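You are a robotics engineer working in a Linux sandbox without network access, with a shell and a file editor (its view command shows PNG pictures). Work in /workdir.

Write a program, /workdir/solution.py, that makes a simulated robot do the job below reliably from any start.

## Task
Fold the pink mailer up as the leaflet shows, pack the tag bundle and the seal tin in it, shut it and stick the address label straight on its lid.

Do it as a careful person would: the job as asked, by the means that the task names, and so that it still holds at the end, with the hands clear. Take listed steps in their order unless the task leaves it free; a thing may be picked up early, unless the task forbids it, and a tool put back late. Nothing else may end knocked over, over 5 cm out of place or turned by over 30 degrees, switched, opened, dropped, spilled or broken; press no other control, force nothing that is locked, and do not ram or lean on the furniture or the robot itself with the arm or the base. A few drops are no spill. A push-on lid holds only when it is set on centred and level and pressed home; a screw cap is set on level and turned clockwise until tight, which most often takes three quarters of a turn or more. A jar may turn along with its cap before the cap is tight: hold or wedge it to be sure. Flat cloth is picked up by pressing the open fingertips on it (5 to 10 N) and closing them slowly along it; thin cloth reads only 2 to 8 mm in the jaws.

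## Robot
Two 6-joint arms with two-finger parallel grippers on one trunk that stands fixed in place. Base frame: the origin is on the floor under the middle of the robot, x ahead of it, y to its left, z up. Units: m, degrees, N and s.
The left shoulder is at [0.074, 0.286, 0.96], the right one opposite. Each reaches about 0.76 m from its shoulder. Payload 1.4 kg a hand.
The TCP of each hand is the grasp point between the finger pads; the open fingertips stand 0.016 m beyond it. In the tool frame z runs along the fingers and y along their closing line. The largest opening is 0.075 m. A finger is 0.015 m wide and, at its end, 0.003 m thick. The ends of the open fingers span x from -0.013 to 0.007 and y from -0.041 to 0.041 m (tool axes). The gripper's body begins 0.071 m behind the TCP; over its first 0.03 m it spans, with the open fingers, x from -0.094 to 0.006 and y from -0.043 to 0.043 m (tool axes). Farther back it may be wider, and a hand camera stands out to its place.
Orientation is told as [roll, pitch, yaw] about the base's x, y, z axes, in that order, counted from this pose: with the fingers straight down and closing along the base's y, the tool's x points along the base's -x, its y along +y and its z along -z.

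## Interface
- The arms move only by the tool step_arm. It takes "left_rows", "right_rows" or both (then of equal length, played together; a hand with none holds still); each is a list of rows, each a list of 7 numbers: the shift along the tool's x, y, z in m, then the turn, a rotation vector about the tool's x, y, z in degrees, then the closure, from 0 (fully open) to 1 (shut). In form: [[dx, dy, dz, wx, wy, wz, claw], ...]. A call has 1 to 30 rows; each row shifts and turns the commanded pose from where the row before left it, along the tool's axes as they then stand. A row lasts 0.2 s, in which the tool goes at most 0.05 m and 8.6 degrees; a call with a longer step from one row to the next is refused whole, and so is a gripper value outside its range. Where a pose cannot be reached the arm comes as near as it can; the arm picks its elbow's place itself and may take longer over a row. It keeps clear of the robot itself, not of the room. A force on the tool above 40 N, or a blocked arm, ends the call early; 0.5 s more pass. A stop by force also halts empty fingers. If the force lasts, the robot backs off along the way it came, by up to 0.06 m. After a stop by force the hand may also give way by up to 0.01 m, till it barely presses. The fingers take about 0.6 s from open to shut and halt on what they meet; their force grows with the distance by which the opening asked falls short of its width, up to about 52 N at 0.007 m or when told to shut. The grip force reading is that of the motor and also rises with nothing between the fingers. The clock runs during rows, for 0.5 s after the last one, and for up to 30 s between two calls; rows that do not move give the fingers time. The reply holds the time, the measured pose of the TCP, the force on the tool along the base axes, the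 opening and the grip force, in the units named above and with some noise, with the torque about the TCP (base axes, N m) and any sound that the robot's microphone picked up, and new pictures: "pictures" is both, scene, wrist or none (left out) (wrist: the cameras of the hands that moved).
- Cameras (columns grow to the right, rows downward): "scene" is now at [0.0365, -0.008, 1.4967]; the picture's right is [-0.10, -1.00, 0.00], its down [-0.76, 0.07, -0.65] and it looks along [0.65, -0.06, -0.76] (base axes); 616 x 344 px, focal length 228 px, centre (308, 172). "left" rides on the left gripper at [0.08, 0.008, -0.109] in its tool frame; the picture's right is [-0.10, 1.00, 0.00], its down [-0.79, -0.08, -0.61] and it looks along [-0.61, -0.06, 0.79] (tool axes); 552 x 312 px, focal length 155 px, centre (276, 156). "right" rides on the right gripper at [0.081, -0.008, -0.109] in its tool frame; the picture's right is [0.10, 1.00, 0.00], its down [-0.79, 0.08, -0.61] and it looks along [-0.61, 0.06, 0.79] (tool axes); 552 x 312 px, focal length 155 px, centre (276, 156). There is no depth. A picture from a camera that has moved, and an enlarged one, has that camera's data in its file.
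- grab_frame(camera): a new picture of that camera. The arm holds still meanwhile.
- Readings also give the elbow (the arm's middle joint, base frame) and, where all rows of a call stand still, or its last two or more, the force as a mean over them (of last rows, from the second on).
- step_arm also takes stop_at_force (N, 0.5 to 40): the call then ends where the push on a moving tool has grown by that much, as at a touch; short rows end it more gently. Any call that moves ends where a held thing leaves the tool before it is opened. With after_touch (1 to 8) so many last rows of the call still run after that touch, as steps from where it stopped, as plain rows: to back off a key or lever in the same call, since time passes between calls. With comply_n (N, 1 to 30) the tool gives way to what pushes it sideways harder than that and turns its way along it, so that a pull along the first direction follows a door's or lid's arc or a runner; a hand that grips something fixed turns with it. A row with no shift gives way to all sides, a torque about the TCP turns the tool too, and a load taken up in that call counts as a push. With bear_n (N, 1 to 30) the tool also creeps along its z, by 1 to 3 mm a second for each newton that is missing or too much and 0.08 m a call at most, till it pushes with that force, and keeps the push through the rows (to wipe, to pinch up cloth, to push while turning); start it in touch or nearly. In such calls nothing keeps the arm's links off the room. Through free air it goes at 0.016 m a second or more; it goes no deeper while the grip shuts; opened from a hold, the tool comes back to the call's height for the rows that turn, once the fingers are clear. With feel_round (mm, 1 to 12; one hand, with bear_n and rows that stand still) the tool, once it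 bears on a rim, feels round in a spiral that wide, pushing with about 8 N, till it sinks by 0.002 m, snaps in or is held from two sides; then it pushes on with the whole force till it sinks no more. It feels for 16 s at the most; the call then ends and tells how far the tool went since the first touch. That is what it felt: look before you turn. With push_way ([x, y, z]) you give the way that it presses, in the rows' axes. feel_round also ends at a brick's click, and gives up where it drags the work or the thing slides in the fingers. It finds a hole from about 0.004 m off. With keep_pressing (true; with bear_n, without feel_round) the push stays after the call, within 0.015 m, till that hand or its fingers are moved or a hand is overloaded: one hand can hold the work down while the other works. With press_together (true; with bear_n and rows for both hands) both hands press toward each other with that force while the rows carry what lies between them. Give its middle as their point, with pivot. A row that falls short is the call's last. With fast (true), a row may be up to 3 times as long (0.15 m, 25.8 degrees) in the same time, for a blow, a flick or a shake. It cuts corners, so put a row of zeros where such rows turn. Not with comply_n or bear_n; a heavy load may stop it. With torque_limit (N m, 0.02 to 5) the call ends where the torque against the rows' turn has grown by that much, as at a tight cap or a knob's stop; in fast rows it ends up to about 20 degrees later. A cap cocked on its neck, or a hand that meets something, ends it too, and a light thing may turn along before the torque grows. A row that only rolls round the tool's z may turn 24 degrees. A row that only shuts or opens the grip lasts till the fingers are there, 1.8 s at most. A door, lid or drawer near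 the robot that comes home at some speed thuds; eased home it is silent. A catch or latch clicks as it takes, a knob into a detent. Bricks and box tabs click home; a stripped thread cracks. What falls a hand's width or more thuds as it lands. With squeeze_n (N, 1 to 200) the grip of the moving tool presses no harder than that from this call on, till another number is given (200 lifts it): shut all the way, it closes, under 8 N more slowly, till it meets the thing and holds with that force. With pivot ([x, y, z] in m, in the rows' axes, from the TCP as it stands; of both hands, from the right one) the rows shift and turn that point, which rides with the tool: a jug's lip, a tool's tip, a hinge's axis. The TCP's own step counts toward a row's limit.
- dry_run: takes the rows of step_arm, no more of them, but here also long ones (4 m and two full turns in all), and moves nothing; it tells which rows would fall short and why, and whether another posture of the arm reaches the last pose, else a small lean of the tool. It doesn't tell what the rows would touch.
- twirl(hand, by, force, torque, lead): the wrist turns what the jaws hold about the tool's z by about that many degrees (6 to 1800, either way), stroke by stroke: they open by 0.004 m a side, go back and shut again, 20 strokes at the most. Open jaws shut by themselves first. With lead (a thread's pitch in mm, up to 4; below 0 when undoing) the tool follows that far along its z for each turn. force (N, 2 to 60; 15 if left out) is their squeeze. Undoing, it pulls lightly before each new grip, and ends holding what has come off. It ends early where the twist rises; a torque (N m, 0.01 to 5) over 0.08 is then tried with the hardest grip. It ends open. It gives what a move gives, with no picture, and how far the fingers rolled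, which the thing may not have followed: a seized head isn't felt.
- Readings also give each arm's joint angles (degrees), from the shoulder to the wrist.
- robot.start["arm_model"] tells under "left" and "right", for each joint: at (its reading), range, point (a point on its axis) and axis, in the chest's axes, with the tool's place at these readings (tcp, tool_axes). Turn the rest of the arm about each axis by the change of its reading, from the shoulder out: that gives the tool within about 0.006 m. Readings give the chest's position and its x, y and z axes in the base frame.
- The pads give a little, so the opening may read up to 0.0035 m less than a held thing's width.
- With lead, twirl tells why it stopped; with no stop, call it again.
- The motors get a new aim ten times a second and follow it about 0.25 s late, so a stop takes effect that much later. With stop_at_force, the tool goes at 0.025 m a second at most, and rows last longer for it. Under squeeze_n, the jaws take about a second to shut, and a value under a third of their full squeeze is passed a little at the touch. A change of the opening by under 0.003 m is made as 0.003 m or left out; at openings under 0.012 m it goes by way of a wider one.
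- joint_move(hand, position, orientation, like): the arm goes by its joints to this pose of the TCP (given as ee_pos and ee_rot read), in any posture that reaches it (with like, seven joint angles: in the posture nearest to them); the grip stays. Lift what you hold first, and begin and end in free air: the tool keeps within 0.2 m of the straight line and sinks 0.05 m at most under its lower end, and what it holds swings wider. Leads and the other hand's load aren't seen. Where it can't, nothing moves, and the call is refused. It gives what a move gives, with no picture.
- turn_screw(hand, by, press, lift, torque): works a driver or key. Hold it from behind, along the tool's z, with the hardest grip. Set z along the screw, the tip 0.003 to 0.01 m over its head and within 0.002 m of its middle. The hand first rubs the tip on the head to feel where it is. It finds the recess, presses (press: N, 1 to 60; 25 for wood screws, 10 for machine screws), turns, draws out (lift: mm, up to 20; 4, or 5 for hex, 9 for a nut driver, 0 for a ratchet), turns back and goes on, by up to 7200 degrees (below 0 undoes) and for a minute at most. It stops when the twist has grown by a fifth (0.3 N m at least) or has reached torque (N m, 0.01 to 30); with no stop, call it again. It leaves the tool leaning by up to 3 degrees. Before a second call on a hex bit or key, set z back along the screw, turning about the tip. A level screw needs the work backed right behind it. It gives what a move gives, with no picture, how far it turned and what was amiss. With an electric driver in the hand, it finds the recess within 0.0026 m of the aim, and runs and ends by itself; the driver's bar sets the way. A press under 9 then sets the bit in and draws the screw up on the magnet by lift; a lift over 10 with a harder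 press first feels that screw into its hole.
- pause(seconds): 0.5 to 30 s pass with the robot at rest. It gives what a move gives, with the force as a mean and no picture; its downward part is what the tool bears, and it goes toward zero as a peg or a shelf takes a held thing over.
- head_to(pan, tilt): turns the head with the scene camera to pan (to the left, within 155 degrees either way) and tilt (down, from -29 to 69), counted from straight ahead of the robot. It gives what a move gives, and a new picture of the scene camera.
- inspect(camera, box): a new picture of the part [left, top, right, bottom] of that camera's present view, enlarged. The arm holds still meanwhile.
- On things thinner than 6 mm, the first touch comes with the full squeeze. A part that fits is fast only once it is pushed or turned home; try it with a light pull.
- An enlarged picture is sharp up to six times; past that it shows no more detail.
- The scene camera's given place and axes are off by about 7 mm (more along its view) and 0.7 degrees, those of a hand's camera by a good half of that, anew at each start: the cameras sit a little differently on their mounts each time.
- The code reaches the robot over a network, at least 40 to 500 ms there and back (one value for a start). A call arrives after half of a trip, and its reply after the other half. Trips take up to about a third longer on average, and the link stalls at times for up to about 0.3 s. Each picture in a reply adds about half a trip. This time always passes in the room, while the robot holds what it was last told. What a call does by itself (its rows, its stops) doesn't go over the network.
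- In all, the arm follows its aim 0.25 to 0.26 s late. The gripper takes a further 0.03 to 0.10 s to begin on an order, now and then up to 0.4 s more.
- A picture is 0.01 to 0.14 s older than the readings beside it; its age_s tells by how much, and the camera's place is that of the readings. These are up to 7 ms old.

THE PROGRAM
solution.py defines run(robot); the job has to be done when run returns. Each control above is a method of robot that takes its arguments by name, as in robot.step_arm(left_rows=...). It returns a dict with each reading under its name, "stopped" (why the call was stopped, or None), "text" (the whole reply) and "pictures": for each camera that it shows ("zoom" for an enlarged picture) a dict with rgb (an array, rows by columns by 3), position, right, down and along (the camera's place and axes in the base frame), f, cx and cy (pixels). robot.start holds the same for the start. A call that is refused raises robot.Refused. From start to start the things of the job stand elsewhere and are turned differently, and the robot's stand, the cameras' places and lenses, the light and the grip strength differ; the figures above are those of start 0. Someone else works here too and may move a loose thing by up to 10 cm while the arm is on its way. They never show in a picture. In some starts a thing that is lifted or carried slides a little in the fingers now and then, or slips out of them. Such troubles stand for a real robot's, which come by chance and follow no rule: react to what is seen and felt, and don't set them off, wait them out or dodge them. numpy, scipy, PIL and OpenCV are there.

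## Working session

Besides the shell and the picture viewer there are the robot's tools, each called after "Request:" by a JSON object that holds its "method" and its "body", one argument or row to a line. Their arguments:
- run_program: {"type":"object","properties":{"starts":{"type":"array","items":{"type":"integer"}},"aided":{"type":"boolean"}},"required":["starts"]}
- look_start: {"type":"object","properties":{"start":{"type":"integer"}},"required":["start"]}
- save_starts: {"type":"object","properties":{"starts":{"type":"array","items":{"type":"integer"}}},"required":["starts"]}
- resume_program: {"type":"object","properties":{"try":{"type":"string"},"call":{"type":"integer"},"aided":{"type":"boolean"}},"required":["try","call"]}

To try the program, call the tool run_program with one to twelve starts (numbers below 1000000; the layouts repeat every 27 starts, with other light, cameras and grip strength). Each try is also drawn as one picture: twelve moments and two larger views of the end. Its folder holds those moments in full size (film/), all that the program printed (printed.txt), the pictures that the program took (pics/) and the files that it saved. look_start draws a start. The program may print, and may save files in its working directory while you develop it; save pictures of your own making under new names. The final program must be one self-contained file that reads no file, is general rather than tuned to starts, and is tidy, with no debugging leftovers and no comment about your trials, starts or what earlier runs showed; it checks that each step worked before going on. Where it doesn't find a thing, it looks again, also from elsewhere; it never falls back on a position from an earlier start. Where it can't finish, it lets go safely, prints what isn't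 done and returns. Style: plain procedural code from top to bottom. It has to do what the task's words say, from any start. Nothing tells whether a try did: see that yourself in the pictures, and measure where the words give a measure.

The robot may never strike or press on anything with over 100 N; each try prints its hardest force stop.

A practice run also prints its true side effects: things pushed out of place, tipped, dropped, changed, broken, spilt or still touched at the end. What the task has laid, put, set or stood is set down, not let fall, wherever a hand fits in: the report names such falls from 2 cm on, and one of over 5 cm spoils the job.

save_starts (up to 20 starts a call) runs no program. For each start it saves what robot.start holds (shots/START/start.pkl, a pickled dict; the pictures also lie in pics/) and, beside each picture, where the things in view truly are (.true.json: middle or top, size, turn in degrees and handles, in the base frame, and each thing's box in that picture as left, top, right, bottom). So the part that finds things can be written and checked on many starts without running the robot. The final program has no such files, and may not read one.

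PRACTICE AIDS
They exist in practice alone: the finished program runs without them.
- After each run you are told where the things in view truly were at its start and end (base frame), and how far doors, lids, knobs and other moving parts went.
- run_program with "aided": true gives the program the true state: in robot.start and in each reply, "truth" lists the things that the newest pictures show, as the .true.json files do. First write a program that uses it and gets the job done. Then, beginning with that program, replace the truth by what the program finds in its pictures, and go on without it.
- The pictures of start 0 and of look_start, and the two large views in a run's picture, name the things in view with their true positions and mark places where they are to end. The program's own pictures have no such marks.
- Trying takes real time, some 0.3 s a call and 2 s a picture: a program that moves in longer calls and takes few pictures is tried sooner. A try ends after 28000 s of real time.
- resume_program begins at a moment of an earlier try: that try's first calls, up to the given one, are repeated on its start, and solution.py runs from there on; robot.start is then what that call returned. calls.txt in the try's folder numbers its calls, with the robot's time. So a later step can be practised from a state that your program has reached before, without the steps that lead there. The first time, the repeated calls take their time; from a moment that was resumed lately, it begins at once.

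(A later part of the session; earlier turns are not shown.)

View /tmp/m.png

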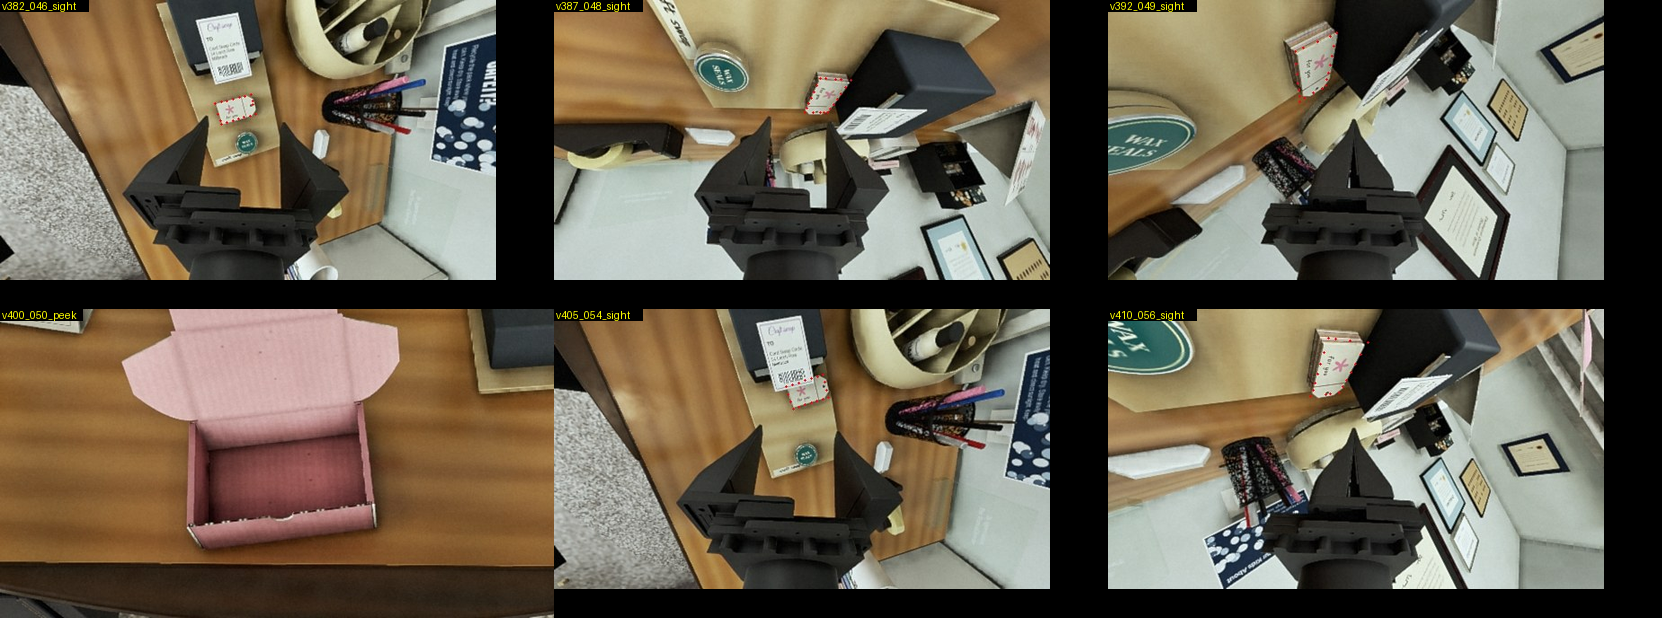

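```bash
cd /workdir; wc -l src/*; cat src/a_base.py src/b_arm.py
```

```text
    37 src/a_base.py
   136 src/b_arm.py
    82 src/c_box.py
   118 src/d_see.py
    87 src/e_plan.py
    53 src/f_cal.py
   112 src/g_room.py
   202 src/h_acts.py
   347 src/i_fold.py
   162 src/j_pack.py
    67 src/k_shut.py
    84 src/l_label.py
     8 src/m_run.py
  1495 total
"""Fold the pink mailer, pack it, shut it and label it.

The mailer is modelled as hinged panels. After every step the model is fitted
to a picture of the head camera, and the step is repeated if it did not work.

Lengths are in m and angles in degrees. Places on the mailer are in mm, in the
axes of the flat blank: x to its right, y from the front wall to the lid.
A stance is (fingertip, tool axes, closure) and may add the force to push with.
"""
import re
import cv2
import numpy as np
from scipy.ndimage import distance_transform_edt,map_coordinates
from scipy.optimize import least_squares
from scipy.spatial.distance import cdist
from scipy.spatial.transform import Rotation
X,Y,Z=np.eye(3)
DESK=0.750
# All that is known of the robot, the mailer and the room.
S={}
#= Geometry
def turn(axis,degrees):
    angle=np.radians(degrees); x,y,z=axis; cross=np.array([[0,-z,y],[z,0,-x],[-y,x,0.]])
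    return np.eye(3)+np.sin(angle)*cross+(1-np.cos(angle))*cross@cross
def rotation(vector): return Rotation.from_rotvec(np.radians(vector)).as_matrix()
def rotation_vector(R): return Rotation.from_matrix(R).as_rotvec(degrees=True)
def heading(R): return np.degrees(np.arctan2(R[1,0],R[0,0]))
def wrapped(angle,period=360): return (angle+period/2)%period-period/2
def unit(vector): return np.asarray(vector,float)/np.linalg.norm(vector)
def ramp(value,low,high): return np.clip((value-low)/(high-low),0,1)
def between(a,b,share):
    """The pose that lies this share of the way from pose a to pose b."""
    return a[0]+share*(b[0]-a[0]),a[1]@rotation(share*rotation_vector(a[1].T@b[1]))
def sample(image,uv): return map_coordinates(image,[uv[...,1],uv[...,0]],order=1,cval=0.)
def thick(points,radius=0.):
    """Points as balls: rows of x, y, z and radius."""
    return np.concatenate([points,np.broadcast_to(radius,points.shape[:-1])[...,None]],-1)
#= The arms
HANDS=('left','right')
OTHER={'left':'right','right':'left'}
SIDE={'left':1,'right':-1}
DOWN=np.diag([-1.,1,-1])
AHEAD=np.array([[0.,0,1],[0,1,0],[-1,0,0]])
TIP=np.array([0,0,0.016])
WRIST_TO_TCP=np.array([0.0441,0,0.1663])
LOW=np.array([-140,-85,-86,-87,-87,-117.])
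HIGH=np.array([140,115,83,87,87,117.])
# How far friction keeps each joint behind its aim, and its stiffness in N m a degree.
FRICTION=np.array([0.22,0.6,0.42,0.28,0.42,0.42])
STIFFNESS=np.radians([80,80,80,10,10,10.])
# An arm's flaws: six joint offsets, three sags, the first joint's play, the camera's mount.
USUAL_FLAWS=np.r_[np.zeros(6),0.15,0.4,0,-0.2,np.zeros(6)]
FLAW_SPREAD=np.r_[0.8,1.5,1.5,2,2,2.5,0.15,0.3,0.4,0.06,[0.003]*3,[0.35]*3]
def shoulder(hand): return np.array([0.06,0.3*SIDE[hand],0.96])
def links(hand,q):
    """Elbow, wrist, the wrist's last joint and the tool axes at these joint angles."""
    upper,fore,pitch=np.radians(np.cumsum(q[1:4])); swing=turn(Z,q[0])
    elbow=np.array([0.02+0.264*np.sin(upper),0,0.264*np.cos(upper)])
    wrist=elbow+[0.245*np.cos(fore)+0.06*np.sin(fore),0,0.06*np.cos(fore)-0.245*np.sin(fore)]
    centre=wrist+[0.074*np.cos(pitch),0,-0.074*np.sin(pitch)]
    R=swing@turn(Y,np.degrees(pitch))@turn(Z,q[4])@turn(X,q[5])@AHEAD
    return *(shoulder(hand)+swing@point for point in (elbow,wrist,centre)),R
def tip_pose(hand,q):
    *_,centre,R=links(hand,q)
    return centre+R@(WRIST_TO_TCP+TIP),R
def solve(hand,tip,R):
    """Joint angles for one or many poses, and how far the elbow is stretched (1 is straight)."""
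    d=tip-R@(WRIST_TO_TCP+TIP)-shoulder(hand); swing=np.arctan2(d[...,1],d[...,0]); c,s=np.cos(swing)[...,None],np.sin(swing)[...,None]
    out,across=c*R[...,0,:]+s*R[...,1,:],c*R[...,1,:]-s*R[...,0,:]
    pitch=(np.arctan2(-R[...,2,2],out[...,2])+1.6)%(2*np.pi)-1.6; yaw=np.arcsin(np.clip(across[...,2],-1,1)); roll=np.arctan2(across[...,0],across[...,1])
    far=np.hypot(d[...,0],d[...,1])-0.02-0.074*np.cos(pitch); high=d[...,2]+0.074*np.sin(pitch); fore=np.hypot(0.245,0.06)
    stretch=(far**2+high**2-0.264**2-fore**2)/(2*0.264*fore); bend=np.arccos(np.clip(stretch,-1,1))
    upper=np.arctan2(far,high)-np.arctan2(fore*np.sin(bend),0.264+fore*np.cos(bend)); elbow=bend-np.arctan2(0.245,0.06)
    return np.degrees(np.stack([swing,upper,elbow,pitch-upper-elbow,yaw,roll],-1)),stretch
def joints(hand,tip,R): return solve(hand,tip,R)[0]
def reachable(hand,tip,R):
    """Degrees left to the nearest limit of the arm; negative where it cannot reach."""
    q,stretch=solve(hand,tip,R)
    return np.minimum(np.minimum(q-LOW,HIGH-q).min(-1),(0.96-stretch)*100)
def jacobian(hand,q):
    """The fingertip's shift for each radian of each joint."""
    return np.array([tip_pose(hand,q+step)[0]-tip_pose(hand,q)[0] for step in 0.01*np.eye(6)]).T/np.radians(0.01)
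def true_joints(hand,q,flaws,sense):
    """Where the joints truly are when they read q, after moving in this sense."""
    elbow,wrist,centre,R=links(hand,q); swing=turn(Z,q[0]); body=centre+0.065*R[:,2]
    at_wrist=9.81*(0.8*centre+0.7*body-1.5*wrist)@swing[:,0]; at_elbow=at_wrist+9.81*2*(wrist-elbow)@swing[:,0]
    at_yaw=-6.9*(body-centre)@np.cross(Z,swing@turn(Y,q[1:4].sum())@Z)
    return q+flaws[:6]+[flaws[9]*sense[0],0,*flaws[6:9]*[at_elbow,at_wrist,at_yaw],0]
def reading(hand):
    R=Rotation.from_euler('xyz',S['reply'][hand+'_ee_rot'],degrees=True).as_matrix()@DOWN
    return S['reply'][hand+'_ee_pos']+R@TIP,R
def where(hand):
    arm=S[hand]
    return tip_pose(hand,true_joints(hand,joints(hand,*reading(hand)),arm['flaws'],arm['sense']))
def wanted(hand,tip,R):
    """The joint readings at which the fingertip truly has this pose."""
    arm=S[hand]; q=target=joints(hand,tip,R)
    for _ in range(2): q=q+target-true_joints(hand,q,arm['flaws'],arm['sense'])
    return q
def take_stock(hand):
    """Plan on from where the hand is."""
    S[hand].update(told=reading(hand),q=joints(hand,*reading(hand)),goal=where(hand),push=np.zeros(3))
def begin(robot):
    S.update(robot=robot,reply=robot.start,heard='',seen=True,locked=set(),packed=set(),goods={},tried=[],room=NOTHING)
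    for hand in HANDS:
        S[hand]=dict(claw=0.,sense=np.zeros(6),bias=np.zeros(6),flaws=USUAL_FLAWS,grip=None,load=None,leans=0); take_stock(hand)
def aim(hand,q,claw):
    """The command that brings the soft joints to q, against friction and the wanted push."""
    arm=S[hand]
    if arm['push'].any():
        J=jacobian(hand,q); give=arm['push']@J/STIFFNESS; q=q+give*min(1,0.045/np.linalg.norm(J@np.radians(give)))
    arm.update(sense=np.clip(arm['sense']+(q-arm['q'])/0.25,-1,1),q=q,claw=claw)
    return *tip_pose(hand,np.clip(q+arm['bias']+FRICTION*arm['sense'],LOW-0.8,HIGH+0.8)),claw
def row(a,b,claw):
    shift=(b[0]-b[1]@TIP-a[0]+a[1]@TIP)@a[1]
    return [*map(float,shift),*map(float,rotation_vector(a[1].T@b[1])),float(claw)]
def row_count(a,b):
    whole=row(a,b,0)
    return 1+int(max(np.linalg.norm(whole[:3])/0.046,np.linalg.norm(whole[3:6])/8.5))
def play(aims,hold=0,**options):
    """Send the hands' aims in calls of up to 30 rows, and rest on the last for hold rows."""
    total=max(map(len,aims.values()))+hold; done=0; spare=8
    while done<total:
        rows={hand:[] for hand in aims}; owners=[]
        for k in range(done,total):
            goals={hand:line[min(k,len(line)-1)] for hand,line in aims.items()}; count=max(row_count(S[hand]['told'],goal) for hand,goal in goals.items())
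            if owners and len(owners)+count>30: break
            for hand,goal in goals.items():
                poses=[between(S[hand]['told'],goal,share) for share in np.linspace(0,1,count+1)]
                rows[hand]+=[row(a,b,goal[2]) for a,b in zip(poses,poses[1:])]; S[hand]['told']=goal[:2]
            owners+=[k]*count
        try: reply=S['reply']=S['robot'].step_arm(**{hand+'_rows':rows[hand] for hand in rows},**options); done=owners[-1]+1
        except S['robot'].Refused as refusal: reply=dict(text='',stopped=str(refusal))
        S['heard']+=' '.join(re.findall('heard: .*',reply['text']))
        short=re.search(r'row (\d+): [^;]*; short by ([\d.]+) m and ([\d.]+) deg',reply['text']); slipped=re.search(r'row (\d+).*left the tool',str(reply['stopped']))
        if slipped or (short and not reply['stopped'] and float(short[2])<0.012 and float(short[3])<8 and spare):
            # Card that slides off a finger, or a near miss, ends the call and resets both hands' aims.
            log_if(short,'SHORT',short and short[0])
            for hand in HANDS: aims.setdefault(hand,[(*S[hand]['told'],S[hand]['claw'])]); S[hand]['told']=reading(hand)
            done=owners[min(int((slipped or short)[1]),len(owners))-1]+(not slipped); spare-=not slipped
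        elif reply['stopped'] or 'out of reach' in reply['text']:
            log('STOP',[line for line in reply['text'].split('\n') if 'reach' in line])
            for hand in HANDS: take_stock(hand)
            raise RuntimeError('the arms were stopped: %s'%(reply['stopped'] or 'out of reach'))
def move(ways,step=0.025,swing=6,hold=0,by_joints=False,**options):
    """Take each hand through a stance or a list of them; None keeps a part as it is."""
    ways={hand:way if isinstance(way,list) else [way] for hand,way in ways.items()}; aims={hand:[] for hand in ways}
    for k in range(max(map(len,ways.values()))):
        legs={}
        for hand,way in ways.items():
            arm=S[hand]; stance=way[min(k,len(way)-1)]; tip,R,claw=(old if new is None else new for old,new in zip((*arm['goal'],arm['claw']),stance))
            legs[hand]=(arm['goal'],(tip,R),claw,stance[3] if len(stance)>3 else np.zeros(3))
            log_if(reachable(hand,tip,R)<0 or headroom(hand,tip,R,claw)<0.002,'!! reach',hand,tip,reachable(hand,tip,R),headroom(hand,tip,R,claw))
        count=int(np.ceil(max(max(np.linalg.norm(b[0]-a[0])/step,np.linalg.norm(rotation_vector(a[1].T@b[1]))/swing,1) for a,b,*_ in legs.values())))
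        for hand,(a,b,claw,push) in legs.items():
            arm=S[hand]; first,last,old_push=arm['q'],wanted(hand,*b),arm['push']; parts=max(count,int(np.abs(last-first).max()/swing)*by_joints)
            for share in np.arange(1,parts+1)/parts:
                arm['push']=old_push+share*(push-old_push)
                aims[hand].append(aim(hand,first+share*(last-first) if by_joints else wanted(hand,*between(a,b,share)),claw))
            arm['goal']=b
    play(aims,hold,**options)
def settle(hand,tries=1):
    """In free air, take out what the joints still fall short."""
    arm=S[hand]
    for _ in range(tries):
        if np.linalg.norm(where(hand)[0]-arm['goal'][0])<0.001: break
        q=wanted(hand,*arm['goal']); error=q-joints(hand,*reading(hand)); clear=np.abs(error)>0.12
        arm['bias']=np.clip(arm['bias']+np.where(clear&(error*arm['sense']<0),0.6,1)*error,-3,3); arm['q']=q-2*error*clear
        play({hand:[aim(hand,q,arm['claw'])]})
def lag(hand): return S[hand]['goal'][0]-where(hand)[0]
def opening(hand): return S['reply'][hand+'_finger_gap']
def closure(width): return float(np.clip(1-width/0.075,0,1))
def wait(seconds): S['reply']=S['robot'].pause(seconds=seconds)
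```

```bash
cd /workdir; cat src/c_box.py src/e_plan.py
```

```text
#= The mailer
CARD=0.0015
def mirrored(half): return half+[(-x,y) for x,y in half[::-1]]
def panel(parent,hinge,axis,outline):
    return dict(parent=parent,hinge=np.array([*hinge,0])/1000,axis=np.array([*axis,0.]),outline=np.c_[outline,np.zeros(len(outline))]/1000)
def blank():
    """The mailer's panels, each with the panel and the crease that it hangs on."""
    front=[(83.5,-56),(83.5,-113.3),(11.2,-113.3),(8.6,-107.2),(4.2,-103.9)]
    tuck=[(73.3,223.4),(73.3,255),(71.6,263),(66.8,270.6),(60,275.5),(51.5,277.3)]
    ear=np.array([(83.5,58.5),(135.3,58.5),(135.3,96.3),(110.5,110.7),(83.5,112.2)])
    outer=np.array([(85.8,-56.8),(143.8,-56.8),(143.8,56.8),(85.8,56.8)])
    rim=np.array([(143.8,-54),(148.6,-53.5),(148.6,53.5),(143.8,54)])
    inner=np.array([(148.6,-53.5),(205.3,-50.7),(205.3,50.7),(148.6,53.5)])
    wing=np.array([(78,115),(93,121.3),(102.5,128.5),(113,140.5),(127.4,163),(127.4,202),(78,219.8)])
    panels={'base':panel(None,(0,0),(1,0),mirrored([(85.8,-56),(85.8,56)]))}
    panels['front']=panel('base',(0,-56),(-1,0),mirrored(front))
    panels['back']=panel('base',(0,56),(1,0),mirrored([(83.5,56),(83.5,113.8)]))
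    panels['lid']=panel('back',(0,113.8),(1,0),mirrored([(78,113.8),(78,223.4)]))
    panels['tuck']=panel('lid',(0,223.4),(1,0),mirrored(tuck))
    for side,s in (('right',1),('left',-1)):
        panels[side+' front ear']=panel('front',(s*83.5,0),(0,-s),ear*[s,-1])
        panels[side+' back ear']=panel('back',(s*83.5,0),(0,-s),ear*[s,1])
        panels[side+' wall']=panel('base',(s*85.8,0),(0,-s),outer*[s,1])
        panels[side+' rim']=panel(side+' wall',(s*143.8,0),(0,-s),rim*[s,1])
        panels[side+' lining']=panel(side+' rim',(s*148.6,0),(0,-s),inner*[s,1])
        panels[side+' wing']=panel('lid',(s*78,0),(0,-s),wing*[s,1])
    return panels
PANELS=blank()
NAMES=list(PANELS)
CREASES=NAMES[1:]
def layout():
    """Which panel lies at each square millimetre of the flat blank, or -1."""
    index=np.full((600,600),-1,'i2')
    for k,P in enumerate(PANELS.values()): cv2.fillPoly(index,[np.round(P['outline'][:,:2]*1000+300).astype('i4')],k)
    return index
LAYOUT=layout()
def panel_at(points):
    cell=np.clip(points[...,:2]*1000+300.5,0,599).astype(int)
    return LAYOUT[cell[...,1],cell[...,0]]
def borders(step):
    """Points along all panels' borders: panel, place, outward direction, panel beyond."""
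    rows=[]
    for k,P in enumerate(PANELS.values()):
        corners=P['outline']; following=np.roll(corners,-1,0); sense=np.sign(np.cross(corners,following)[:,2].sum())
        for a,b in zip(corners,following):
            count=round(np.linalg.norm(b-a)/step); outward=sense*np.cross(unit(b-a),Z)
            rows+=[(k,*(a+(b-a)*(j+0.5)/count),*outward) for j in range(count)]
    rows=np.array(rows); owner,points,outward=rows[:,0].astype(int),rows[:,1:4],rows[:,4:]; beyond=panel_at(points+0.0012*outward)
    return owner,points,outward,np.where(beyond==owner,-1,beyond)
OWNER,BORDER,OUTWARD,BEYOND=borders(0.006)
def panel_points(k):
    grid=np.array([(x,y,0) for x in np.arange(-0.2,0.21,0.016) for y in np.arange(-0.104,0.28,0.016)])
    return np.r_[PANELS[NAMES[k]]['outline'],BORDER[OWNER==k][::2],grid[panel_at(grid)==k]]
POINTS={name:panel_points(k) for k,name in enumerate(NAMES)}
def lying_at(x,y,yaw): return dict(p=np.array([x,y,DESK+CARD/2]),R=turn(Z,yaw))
def frames(box):
    """Each panel's rotation and shift from the flat blank to where it is in this state."""
    placed={'base':(box['R'],box['p'])}
    for name in CREASES:
        P=PANELS[name]; R,p=placed[P['parent']]; fold=turn(P['axis'],box[name])
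        placed[name]=(R@fold,p+R@(P['hinge']-fold@P['hinge']))
    return placed
def spot(box,name,x,y,z=0):
    R,p=frames(box)[name]
    return R@np.array([x,y,z])/1000+p
def card(box,names=NAMES):
    placed=frames(box)
    return thick(np.concatenate([np.zeros((0,3))]+[POINTS[n]@placed[n][0].T+placed[n][1] for n in names]),CARD/2)
def branch(name):
    """A panel and all that hang on it."""
    return [name]+[m for n in CREASES if PANELS[n]['parent']==name for m in branch(n)]
def side_parts(hand): return [hand+part for part in (' wall',' rim',' lining',' front ear',' back ear')]
def all_but(*names): return [n for n in NAMES if n not in names]
def raised(points): return points[points[:,2]>DESK+0.004]
def tipped(box,tilt,about=0.056,**angles):
    """The mailer with its front lifted by tilt, about the line y = about of its base."""
    R=box['R']@turn(X,-tilt)
    return dict(box,R=R,p=box['p']+(box['R']-R)@[0,about,0],**angles)
def tilt_of(box): return -np.degrees(np.arcsin(box['R'][2,1]))
def level(box):
    flat=tipped(box,-tilt_of(box))
    return dict(flat,**lying_at(*flat['p'][:2],heading(box['R'])))
#= Keeping clear
# The hand in tool axes from the fingertip: a wedge of fingers, a block, and balls behind it.
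FINGER=np.array([(x,3+0.3*d,-d) for d in (0,15,35,60,85) for x in (6,0.5-0.49*d,-5-0.98*d)])/1000
BODY=np.array([(x,y,-d) for x in (6,-27,-60,-94) for y in (-43,0,43) for d in (87,117)])/1000
BALLS=np.array([(-44,0,-130),(-44,0,-160),(85,0,-133),(50,0,-150),(15,0,-155),(-44,0,-182)])/1000
RADII=np.array([33,36,25,16,18]+[40]*8)/1000
WEDGE=np.array([(1,0,0,6),(-1,0,0.98,5),(0,1,0.3,3),(0,-1,0.3,3),(0,0,1,0),(0,0,-1,87)])/[1,1,1,1000]
CORNERS=np.array([(x,y,0) for x in (-5,6) for y in (-3,3)])/1000
NOTHING=np.zeros((0,4))
def carried(points,tip,R): return tip[...,None,:]+points@np.swapaxes(R,-1,-2)
def arm_balls(hand,tip,R):
    q=np.radians(joints(hand,tip,R)); upper,_,pitch=np.moveaxis(np.cumsum(q[...,1:4],-1),-1,0)[...,None]
    out=np.stack([np.cos(q[...,0]),np.sin(q[...,0]),0*q[...,0]],-1); near=carried(BALLS,tip,R); centre=near[...,-1,:]
    elbow=shoulder(hand)+out*(0.02+0.264*np.sin(upper))+Z*0.264*np.cos(upper); wrist=centre-0.074*(out*np.cos(pitch)-Z*np.sin(pitch))
    motor=centre+0.045*(out*np.sin(pitch)+Z*np.cos(pitch))
    return thick(np.concatenate([near,motor[...,None,:],np.linspace(wrist,elbow,6,axis=-2)],-2),RADII)
def shape(hand,tip,R,claw):
    finger=FINGER+[0,0.0375*(1-claw),0]
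    return np.concatenate([thick(carried(np.r_[finger,finger*[1,-1,1],BODY],tip,R)),arm_balls(hand,tip,R)],-2)
def gap(hand,tip,R,claw,things,fingers=True):
    """The distance from the hand and forearm, in one or many poses, to the nearest thing."""
    x,y,z=np.moveaxis((things[:,:3]-tip[...,None,:])@R*1000,-1,0); y=np.abs(y); beside=y-37.5*(1-claw)
    near=np.max([x-6,-94-x,y-43,z+87,-117-z],0)
    if fingers: near=np.minimum(near,np.max([x-6,(0.98*z-5-x)/1.4,-beside,(beside-3+0.3*z)/1.04,z,-z-87],0))
    balls=arm_balls(hand,tip,R); apart=cdist(balls[...,:3].reshape(-1,3),things[:,:3]).reshape(*balls.shape[:-1],-1)
    return (np.minimum(near/1000,(apart-RADII[:,None]).min(-2))-things[:,3]).min(-1,initial=1)
def headroom(hand,tip,R,claw):
    """The distance to the robot's own mounting plate, and of all but the fingertips to the desk."""
    balls=shape(hand,tip,R,claw); x,_,z,radius=np.moveaxis(balls,-1,0); at_tip=np.linalg.norm(balls[...,:3]-tip[...,None,:],axis=-1)<0.065
    ahead,above=x-0.164,np.abs(z-0.825)-0.05; plate=np.hypot(np.maximum(ahead,0),np.maximum(above,0))+np.minimum(np.maximum(ahead,above),0)-radius
    return np.minimum((z-radius+at_tip).min(-1)-DESK+0.012*(tip[...,2]<DESK),plate.min(-1))
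def thinned(things): return things[np.unique(np.round(things/0.012),axis=0,return_index=True)[1]]
def sweep(hand,stances):
    """The room that an arm takes up in these stances; the robot keeps widest of the wrist."""
    balls=np.concatenate([shape(hand,*s[:3]) for s in stances]); balls[:,3]+=np.where(balls[:,3]==RADII[-1],0.024,0.01)
    return balls
def around(hand):
    """The other hand and the things on the desk."""
    other=OTHER[hand]
    return np.r_[sweep(other,[(*S[other]['goal'],S[other]['claw'])]),S['room']]
def shortfall(value,wish): return np.maximum(0,1-value/wish)**2*10
def trouble(hand,tip,R,claw,things,wish=0.02):
    """What a stance costs: nothing if it is well within reach and clear of all."""
    return shortfall(reachable(hand,tip,R),12)+3*shortfall(headroom(hand,tip,R,claw),0.02)+shortfall(gap(hand,tip,R,claw,things),wish)
def worst(hand,stances,things,wish=0.02):
    tips,axes,claws=map(np.array,zip(*[s[:3] for s in stances]))
    return max(trouble(hand,tips[claws==c],axes[claws==c],c,things,wish).max() for c in set(claws))
def cheapest(options): return min(options,key=lambda option:option[0],default=(np.inf,None))
def affordable(option,what,limit=25):
    log(what,'cost %.1f'%option[0])
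    if option[0]>limit: raise RuntimeError('found no room to '+what)
    return option[1]
def leanings(tilts,rolls):
    """Tool axes that lean from straight down by these angles, to all sides and rolled all round."""
    sides=[(tilt,side) for tilt in tilts for side in np.linspace(0,360,max(1,round(tilt*0.45)),endpoint=False)]
    return np.array([rotation(tilt*turn(Z,side)[:,0])@turn(Z,roll)@DOWN for tilt,side in sides for roll in np.arange(rolls)*360/rolls])
STANCES=leanings((0,13,26,39,52,65,75),18)
def route(hand,tip,R,claw,margin):
    """Stances that lead by the joints to this one, keeping the margin except where an end lies closer."""
    things=np.r_[card(S['box']),around(hand)]; first,last=joints(hand,*S[hand]['goal']),joints(hand,tip,R); chance=np.random.default_rng(0)
    def room(q):
        pose=tip_pose(hand,q)
        return min(gap(hand,*pose,claw,things),headroom(hand,*pose,claw),pose[0][2]-DESK)
    def apart(a,b): return np.abs((b-a)*[1,1,1,0.5,0.4,0.25]).max()
    ends=[(q,room(q)) for q in (first,last)]
    def clear(q,k): return room(q)>min(margin,*(near+0.002*(1-k/400)*apart(q,end) for end,near in ends))-0.004-k*2e-5
    def free(way,k):
        steps=np.concatenate([np.linspace(a,b,int(apart(a,b)/2.5)+3)[1:-1] for a,b in zip(way,way[1:])])
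        return all(clear(q,k) for q in chance.permutation(steps))
    if free([first,last],0): return [(tip,R,claw)]
    for k in range(450):
        scatter=0.6+k/250; shares=([0.5],[0.05,0.95],[0.2],[0.8],[0.2,0.8])[k%5]
        stops=[np.clip(first+share*(last-first)+scatter*chance.normal([0,-8,-8,10,0,0],[12,10,12,15,12,10]),LOW+3,HIGH-3) for share in shares]
        if all(clear(q,k) and reachable(hand,*tip_pose(hand,q))>2 for q in stops) and free([first,*stops,last],k):
            log_if(k>100,'route',k)
            return [(*tip_pose(hand,q),claw) for q in stops]+[(tip,R,claw)]
    raise RuntimeError('found no free way for the %s hand'%hand)
def go(hand,way,**options): move({hand:way},**options)
def travel(hand,stance,margin=0.025): go(hand,route(hand,*stance[:3],margin),by_joints=True)
def drawn_back(stance,distance): return stance[0]-distance*stance[1][:,2],*stance[1:3]
def lifted_by(stance,height,claw=None): return stance[0]+height*Z,stance[1],claw or stance[2]
def back_off(hand,distance=0.045):
    stance=(*S[hand]['goal'],None); go(hand,[stance,drawn_back(stance,distance)])
def parked(hand): return np.array([0.27,0.48*SIDE[hand],1.0]),turn(Z,25*SIDE[hand])@turn(Y,-10)@DOWN,1
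def park(*hands):
    for hand in hands or HANDS:
        if np.linalg.norm(S[hand]['goal'][0]-parked(hand)[0])>0.001: travel(hand,parked(hand))
```

```bash
cd /workdir; cat src/h_acts.py
```

```text
#= Looking, and trying until it is done
def look(*moved,others=(),tilt=0.01):
    """Fit the mailer to a new picture. The creases named may have any angle."""
    guess=S['box']; others=[*others,*S.pop('maybe',())]; cam=snapshot(*middle_of(guess,S['head'])); box,quality=estimate([guess,*others],cam,moved,tilt)
    log_if(quality['share']<0.65,'poor look %.2f'%quality['share'],true_text(box))
    if quality['share']<0.65 and all(map(is_parked,HANDS)):
        near=box if quality['share']>0.5 else find_mailer(guess,snapshot()); cam=snapshot(*middle_of(near,S['head']))
        others+=[level(box)]+([] if S['locked'] else [tipped(level(guess),angle,back=angle) for angle in (15,30,45,60)])
        box,quality=max([(box,quality),estimate([near,*others],cam,moved,3)],key=lambda option:likeness(option[0],cam))
    S['box']=box if tilt>1 or tilt_of(box)>8 else level(box); S['seen']=quality['share']>0.5
    log_look(cam,[guess,*others],moved,tilt,quality)
def check_mailer():
    """Look past the arms, whether the mailer still lies where it did."""
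    before=S['box']; look()
    if S['seen'] and not lies_near(before,0.015,7): raise RuntimeError('the mailer has moved')
    S['box']=before
def is_parked(hand): return np.linalg.norm(S[hand]['goal'][0]-parked(hand)[0])<0.001
def put_back(hand):
    """Set what the hand carries down where it was taken."""
    stance=S[hand]['load']; S[hand]['load']=None; tip,R=S[hand]['goal']
    go(hand,(np.maximum(tip,(stance[0]+0.08)*Z-[1,1,0]),R,1)); travel(hand,lifted_by(stance,0.08,1),0.05); go(hand,lifted_by(stance,0.001,1),step=0.01,hold=1); go(hand,stance,hold=3)
def succeeds(what,action,*arguments):
    try: action(*arguments); return True
    except Exception as snag: print('While trying to %s: %s.'%(what,snag)); log('SNAG',what,':',snag); log_trace(snag); return False
def open_up(hand):
    arm=S[hand]; go(hand,(None,None,None))
    if arm['load']: put_back(hand)
    if arm['grip'] or opening(hand)>0.003: go(hand,(None,None,0.3 if arm['grip'] else closure(opening(hand)+0.018)),hold=3,squeeze_n=200)
def withdraw(hand,outward):
    """Draw the hand back and up, with this share of a step out to its own side, and park it."""
    tip,R=S[hand]['goal']; ends=[tip+0.06*unit(lift*Z+(outward+more)*SIDE[hand]*Y-R[:,2]) for more in (0,0.3) for lift in (0,0.7,2)]
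    poses=[tip_pose(hand,np.clip(joints(hand,end,R),LOW+3,HIGH-3)) for end in ends]; S[hand]['grip']=None
    go(hand,(*cheapest([(trouble(hand,*pose,1,around(hand),0.04)+k/5,pose) for k,pose in enumerate(poses)])[1],None),squeeze_n=200); park(hand)
def let_go():
    """Take both hands off whatever they touch, and park them."""
    for outward in (0,0.7,2,4):
        for hand in sorted(HANDS,key=lambda hand:S[hand]['grip'] is not None):
            if not is_parked(hand): succeeds('let go',open_up,hand); succeeds('draw back',withdraw,hand,outward)
def attempt(what,action,*arguments,moved=()):
    """Act, step back and look."""
    log('==',what)
    if not (succeeds(what,action,*arguments) and succeeds('step back',park)): let_go()
    look(*moved)
def insist(what,done,action,*arguments,moved=(),tries=4):
    for _ in range(tries):
        if done(): return
        attempt(what,action,*arguments,moved=moved)
    if not done(): raise RuntimeError('could not '+what)
def bent(name,least): return lambda:S['seen'] and S['box'][name]>least
def set_flap(name,least,wish,action,moved):
    """Fold a flap in to the least angle, and try twice more for the wished one."""
    insist('fold the '+name,bent(name,least),at_home,action,name,moved=moved)
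    for _ in range(2):
        if S['box'][name]<wish: attempt('fold the %s farther'%name,at_home,action,name,moved=moved)
#= Holding the mailer
def fingertips(claw):
    half=CORNERS/[1,2,1]; apart=Y*(0.0015+0.0375*(1-claw))
    return np.r_[half+apart,half-apart]
def best_stance(hand,tips,axes,claw,things,extra=0):
    fine=reachable(hand,tips,axes)>2; tips,axes,extra=tips[fine],axes[fine],np.broadcast_to(extra,fine.shape)[fine]
    if not fine.any(): return np.inf,None
    cost=trouble(hand,tips,axes,claw,thinned(things),0.022)+shortfall(reachable(hand,tips-0.04*axes[:,:,2],axes),6)+extra+1+axes[:,2,2]; k=cost.argmin()
    return cost[k],(tips[k],axes[k],claw)
def plan_press(hand,points,things,tilts=(0,18,32,45)):
    """The shut fingertips set on one of these points."""
    axes=leanings(tilts,8); lowest=(CORNERS@axes[:,2].T).min(0)[:,None]*Z
    return cheapest([best_stance(hand,point-lowest,axes,1,things,rank/5) for rank,point in enumerate(points)])
def plan_hold(hand,spots,things):
    """The fingertips set on the flat card; wide apart if there is room, so that it cannot turn."""
    box=S['box']; axes=np.array([turn(Z,a)@turn(Y,lean)@DOWN for a in range(0,360,15) for lean in range(-45,46,15)])
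    lowest=(fingertips(0.1)@axes[:,2].T).min(0)[:,None]*Z; span=np.abs(axes[:,:,1]@box['R'])*35; points=[spot(box,'base',x,y,0.75) for x,y in spots]
    cost,shut=plan_press(hand,points,things)
    return cheapest([(cost+18,shut)]+[best_stance(hand,point-lowest,axes,0.1,things,abs(x)/40+shortfall(inside_edge(point)-span[:,1]/1000,0.03)+99*((abs(y)+span[:,1]>44)|(abs(x)+span[:,0]>195))) for point,(x,y) in zip(points,spots)])
def hover(hand,stance,height=0.008):
    above=(stance[0]+height*Z,*stance[1:3]); travel(hand,drawn_back(above,0.035)); go(hand,above); settle(hand,2)
def hold(hand,stance,force=15,height=0.008):
    hover(hand,stance,height); go(hand,[(*stance,-Z*part) for part in (0,*np.geomspace(1,force,7))],step=0.004)
    log_lag(hand,'hold')
def plan_prop(hand,xs,angle,things):
    """Open jaws with one fingertip on the base and the other against the back wall."""
    box=dict(S['box'],back=angle); normal=frames(box)['back'][0][:,2]; line=STANCES[:,:,1]@box['R']; line*=np.sign(line[:,2:]); options=[]
    fine=(line[:,2]>0.34)&(line[:,2]<0.6)&(line[:,1]>0.6); axes,line=STANCES[fine],line[fine]@box['R'].T; backward=box['R'][:,1]
    for rank,x in enumerate(xs):
        tips=spot(box,'base',x,0,0.75)-(fingertips(0)@axes[:,2].T).min(0)[:,None]*Z
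        tips+=((spot(box,'back',0,56,0.75)-tips)@normal-(normal@axes@fingertips(0).T).min(1))[:,None]*backward/(backward@normal)
        beyond=np.abs((tips+0.039*line-box['p'])@box['R'][:,0])>0.072
        room=np.minimum(gap(hand,tips,axes,0,card(box,branch('lid'))),gap(hand,tips-line*0.0375*0.45,axes,0.45,card(S['box'],branch('back')))+0.004)
        options.append(best_stance(hand,tips,axes,0,things,rank/5+99*beyond+shortfall(room,0.012)))
    return cheapest(options)
def narrowed(stance,claw):
    """A stance of open jaws, closed so that the lower finger stays where it is."""
    tip,R=stance[:2]
    return tip-R[:,1]*np.sign(R[2,1])*0.0375*claw,R,claw
def gripping(box,grip,claw=1):
    """The stance of a grip, which is a panel's name and the jaws' place and axes on that panel."""
    R,p=frames(box)[grip[0]]
    return p+R@grip[1],R@grip[2],claw
def grip_at(box,name,stance):
    R,p=frames(box)[name]
    return name,(stance[0]-p)@R,R.T@stance[1]
def wall_grip(x,lean,roll): return 'front',np.array([x/1000,-0.088,0]),turn(X,90)@turn(Y,lean)@turn(Z,roll)@DOWN
def entry_of(box,grip,**angles):
    """Open jaws before and astride a panel, set as if its crease had this angle."""
    stance=gripping(box,grip)[0],gripping(dict(box,**angles),grip)[1],0.45
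    return [drawn_back(stance,0.05),stance]
def wall_entry(grip): return entry_of(S['box'],grip,front=max(S['box']['front'],70))
def plan_grip(hand,xs,states,things,leans=(15,25,35,45)):
    """A grip on the front wall that can follow the mailer through these states."""
    near=np.r_[raised(card(S['box'],all_but('front'))),S['room']]; things=thinned(things); options=[]
    for rank,x in enumerate(xs):
        for lean,roll in [(lean,roll) for lean in leans for roll in (0,180)]:
            grip=wall_grip(x,-SIDE[hand]*lean,roll); cost=3*worst(hand,wall_entry(grip),near,0.018)+worst(hand,[gripping(state,grip) for state in states],things,0.022)
            options.append((cost+rank/5+abs(lean)/60,grip))
    return cheapest(options)
def plan_side_grip(hand,states,things):
    """A grip on this hand's locked side wall that can follow the mailer through these states."""
    near=np.r_[raised(card(S['box'],all_but(*side_parts(hand)))),S['room']]; things=thinned(things); options=[]
    for y,lean,roll in [(y,lean,roll) for y in (0,-15) for lean in (10,20,30,40) for roll in (90,-90)]:
        grip='base',np.array([-83.4*SIDE[hand],y,32])/1000,turn(X,lean)@turn(Z,roll)@DOWN
        options.append((3*worst(hand,wall_entry(grip),near,0.018)+worst(hand,[gripping(state,grip) for state in states],things,0.022)+lean/60-y/30,grip))
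    return cheapest(options)
def check_grip(hand):
    if opening(hand)<0.0004: raise RuntimeError('the %s jaws are empty'%hand)
def take(hand,grip,entry):
    travel(hand,entry[0]); go(hand,entry[1]); settle(hand)
    S[hand]['grip']=grip; go(hand,(None,None,1),hold=2); log('grip',hand,grip[0],grip[1],'opening',opening(hand))
    check_grip(hand)
def grip_wall(hand,grip): take(hand,grip,wall_entry(grip))
def carry(hand,states,force=0,hold=1):
    """Take the gripped mailer through these states, and then bear down with force."""
    way=[gripping(state,S[hand]['grip']) for state in states]; forces=np.unique(np.linspace(min(force,-S[hand]['push'][2]),force,4))
    go(hand,[(*stance,-forces[0]*Z) for stance in way]+[(*way[-1],-more*Z) for more in forces[1:]],step=0.012,swing=4,hold=hold); S['box']=dict(states[-1]); check_grip(hand)
def release(hand):
    go(hand,(None,None,1)); go(hand,(None,None,0.3),hold=2); S[hand]['grip']=None; back_off(hand,0.055)
#= Bending a crease with a fingertip
def springs_back_to(angle): return max(0,0.6*(angle-12))
def crease_moment(name,rest,angle):
    """About the moment in N m that bends a crease from rest to this angle."""
    return np.ptp(PANELS[name]['outline']@PANELS[name]['axis'])*np.clip((angle-rest)/(12+max(rest,0)/1.5),0,1)
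def standoff(point,axes,normal,balls):
    """How far from a panel the fingertip is when it touches, and how much sooner the wedge does."""
    faces=WEDGE[:,:3]@np.swapaxes(axes,-1,-2); rate=(faces@normal+1e-9)[...,None]; crossing=(WEDGE[:,3:]-faces@(balls[:,:3]-point).T)/rate
    leave=np.where(rate>0,crossing,np.inf).min(-2); hit=leave>np.where(rate<0,crossing,-np.inf).max(-2); own=(normal@axes@CORNERS.T).max(-1)
    return own+CARD/2,np.maximum(0,np.where(hit,leave,0).max(-1)-own)
def off_panel(tip,normal): return np.maximum(tip-0.012*normal,[-1,-1,DESK+0.008])
def smoothest(hand,stations):
    """One stance from each station, so that the sum of costs and joint travel is least."""
    angles=[joints(hand,tips,axes)*[1,1,1,1,1,0.7] for tips,axes,*_ in stations]; total=stations[0][2]; links_back=[]
    for before,after,station in zip(angles,angles[1:],stations[1:]):
        step=total+cdist(after,before,'sqeuclidean')/30**2; links_back.append(step.argmin(1)); total=step.min(1)+station[2]
    picks=[total.argmin()]
    for link in links_back[::-1]: picks.insert(0,link[picks[0]])
    return total.min(),picks
def plan_push(hand,crease,spots,states,moments,leave_at,side=1,things=NOTHING):
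    """A fingertip's way that pushes one of the spots, which may wander in y, through these states."""
    still=[n for n in NAMES if np.allclose(card(states[0],[n]),card(states[-1],[n]))]; moving=[card(state,all_but(*still)) for state in states]
    things=thinned(np.r_[raised(card(states[0],still)),S['room'],things]); options=[]
    for rank,(name,x,ys) in enumerate(spots):
        stations=[]
        for k,(state,own) in enumerate(zip(states,moving)):
            y=ys(state) if callable(ys) else ys; lever=np.linalg.norm(np.cross([x/1000,y/1000,0]-PANELS[crease]['hinge'],PANELS[crease]['axis']))
            point,normal=spot(state,name,x,y),side*frames(state)[name][0][:,2]; axes=STANCES[reachable(hand,point,STANCES)>1]
            if not len(axes): break
            near,sooner=standoff(point,axes,normal,own); tips=point-normal*(near+sooner)[:,None]
            cost=trouble(hand,tips,axes,1,things)+shortfall(gap(hand,tips,axes,1,own,False),0.02)+(sooner/0.007)**2+shortfall(tips[:,2]-DESK,0.006)+1-axes[:,:,2]@unit([0.3,-0.4*SIDE[hand],-1])
            if k in (0,leave_at): off=off_panel(tips,normal); cost+=trouble(hand,off-0.045*axes[:,:,2],axes,1,np.r_[things,own],0.012)+shortfall(headroom(hand,off,axes,1),0.015)
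            stations.append((tips,axes,cost,normal,lever))
        else:
            cost,picks=smoothest(hand,stations); options.append((cost/len(states)+rank/8,[(s[0][i],s[1][i],*s[3:]) for s,i in zip(stations,picks)]))
    cost,line=cheapest(options)
    if line is None: raise RuntimeError('the %s hand cannot reach the %s'%(hand,spots[0][0]))
    way=[(tip,R,1,normal*moment/lever) for (tip,R,normal,lever),moment in zip(line,moments)]
    def away(tip,R,normal,_): return [drawn_back((off_panel(tip,normal),R,1),far) for far in (0,0.045)]
    easing=[(*way[k][:3],way[k][3]*max(0,k-leave_at-1)/(len(way)-leave_at)/2) for k in range(len(way)-2,leave_at-1,-1)]
    return cost,dict(enter=away(*line[0])[::-1],way=way,leave=easing+away(*line[leave_at]),swept=raised(np.concatenate(moving)))
def bending(box,name,angle):
    """The mailer while one crease is pushed to an angle; the lid gives way when it passes the push on."""
    give=np.interp(angle,[60,100,150],[15,4,-8]) if 'wing' in name else 6*(name=='back')
    return dict(box,lid=box['lid']+give*ramp(angle-box[name],0,20),**{name:angle}) if give else dict(box,**{name:angle})
def plan_fold(hand,box,name,spots,top,things=NOTHING):
    angles=np.linspace(box[name],top,max(3,int((top-box[name])/18)+2)); leave_at=max(0,np.sum(angles<springs_back_to(top)-5)-1)
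    return plan_push(hand,name,spots,[bending(box,name,a) for a in angles],[crease_moment(name,box[name],a) for a in angles],leave_at,1,things)
def taken_by(hand,plan): return np.r_[sweep(hand,plan['way']+plan['leave']),plan['swept'],S['room']]
def enter(hand,plan):
    travel(hand,plan['enter'][0]); go(hand,plan['enter'][1],step=0.012); settle(hand)
def lean_in(hand,most=4):
    """Push harder, by at most so many newtons, while the fingertip stays behind its aim."""
    push=S[hand]['push']
    if not push.any(): return
    give=np.radians(np.sum((unit(push)@jacobian(hand,S[hand]['q']))**2/STIFFNESS)); more=0
    for _ in range(3):
        behind=lag(hand)@unit(push)
        if behind<0.002 or more>=most: break
        more=min(most,more+behind/give); go(hand,(None,None,None,push+more*unit(push)),hold=1)
def bend(hand,plan,most=4):
    go(hand,plan['way'],step=0.012,hold=1); lean_in(hand,most); wait(5); log_lag(hand,'bend'); log_peek(); go(hand,plan['leave'],step=0.015)
def follow(hand,way,most):
    """Go through the stances two at a time, pushing toward where the fingertip should be."""
    more=np.zeros(3)
    for k in range(0,len(way),2):
        go(hand,[(*stance[:3],stance[3]+more) for stance in way[k:k+2]],step=0.01); J=jacobian(hand,S[hand]['q'])
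        more=more+0.7*np.linalg.solve(np.radians(J/STIFFNESS@J.T)+0.002*np.eye(3),lag(hand)); more*=min(1,most/np.linalg.norm(more))
```

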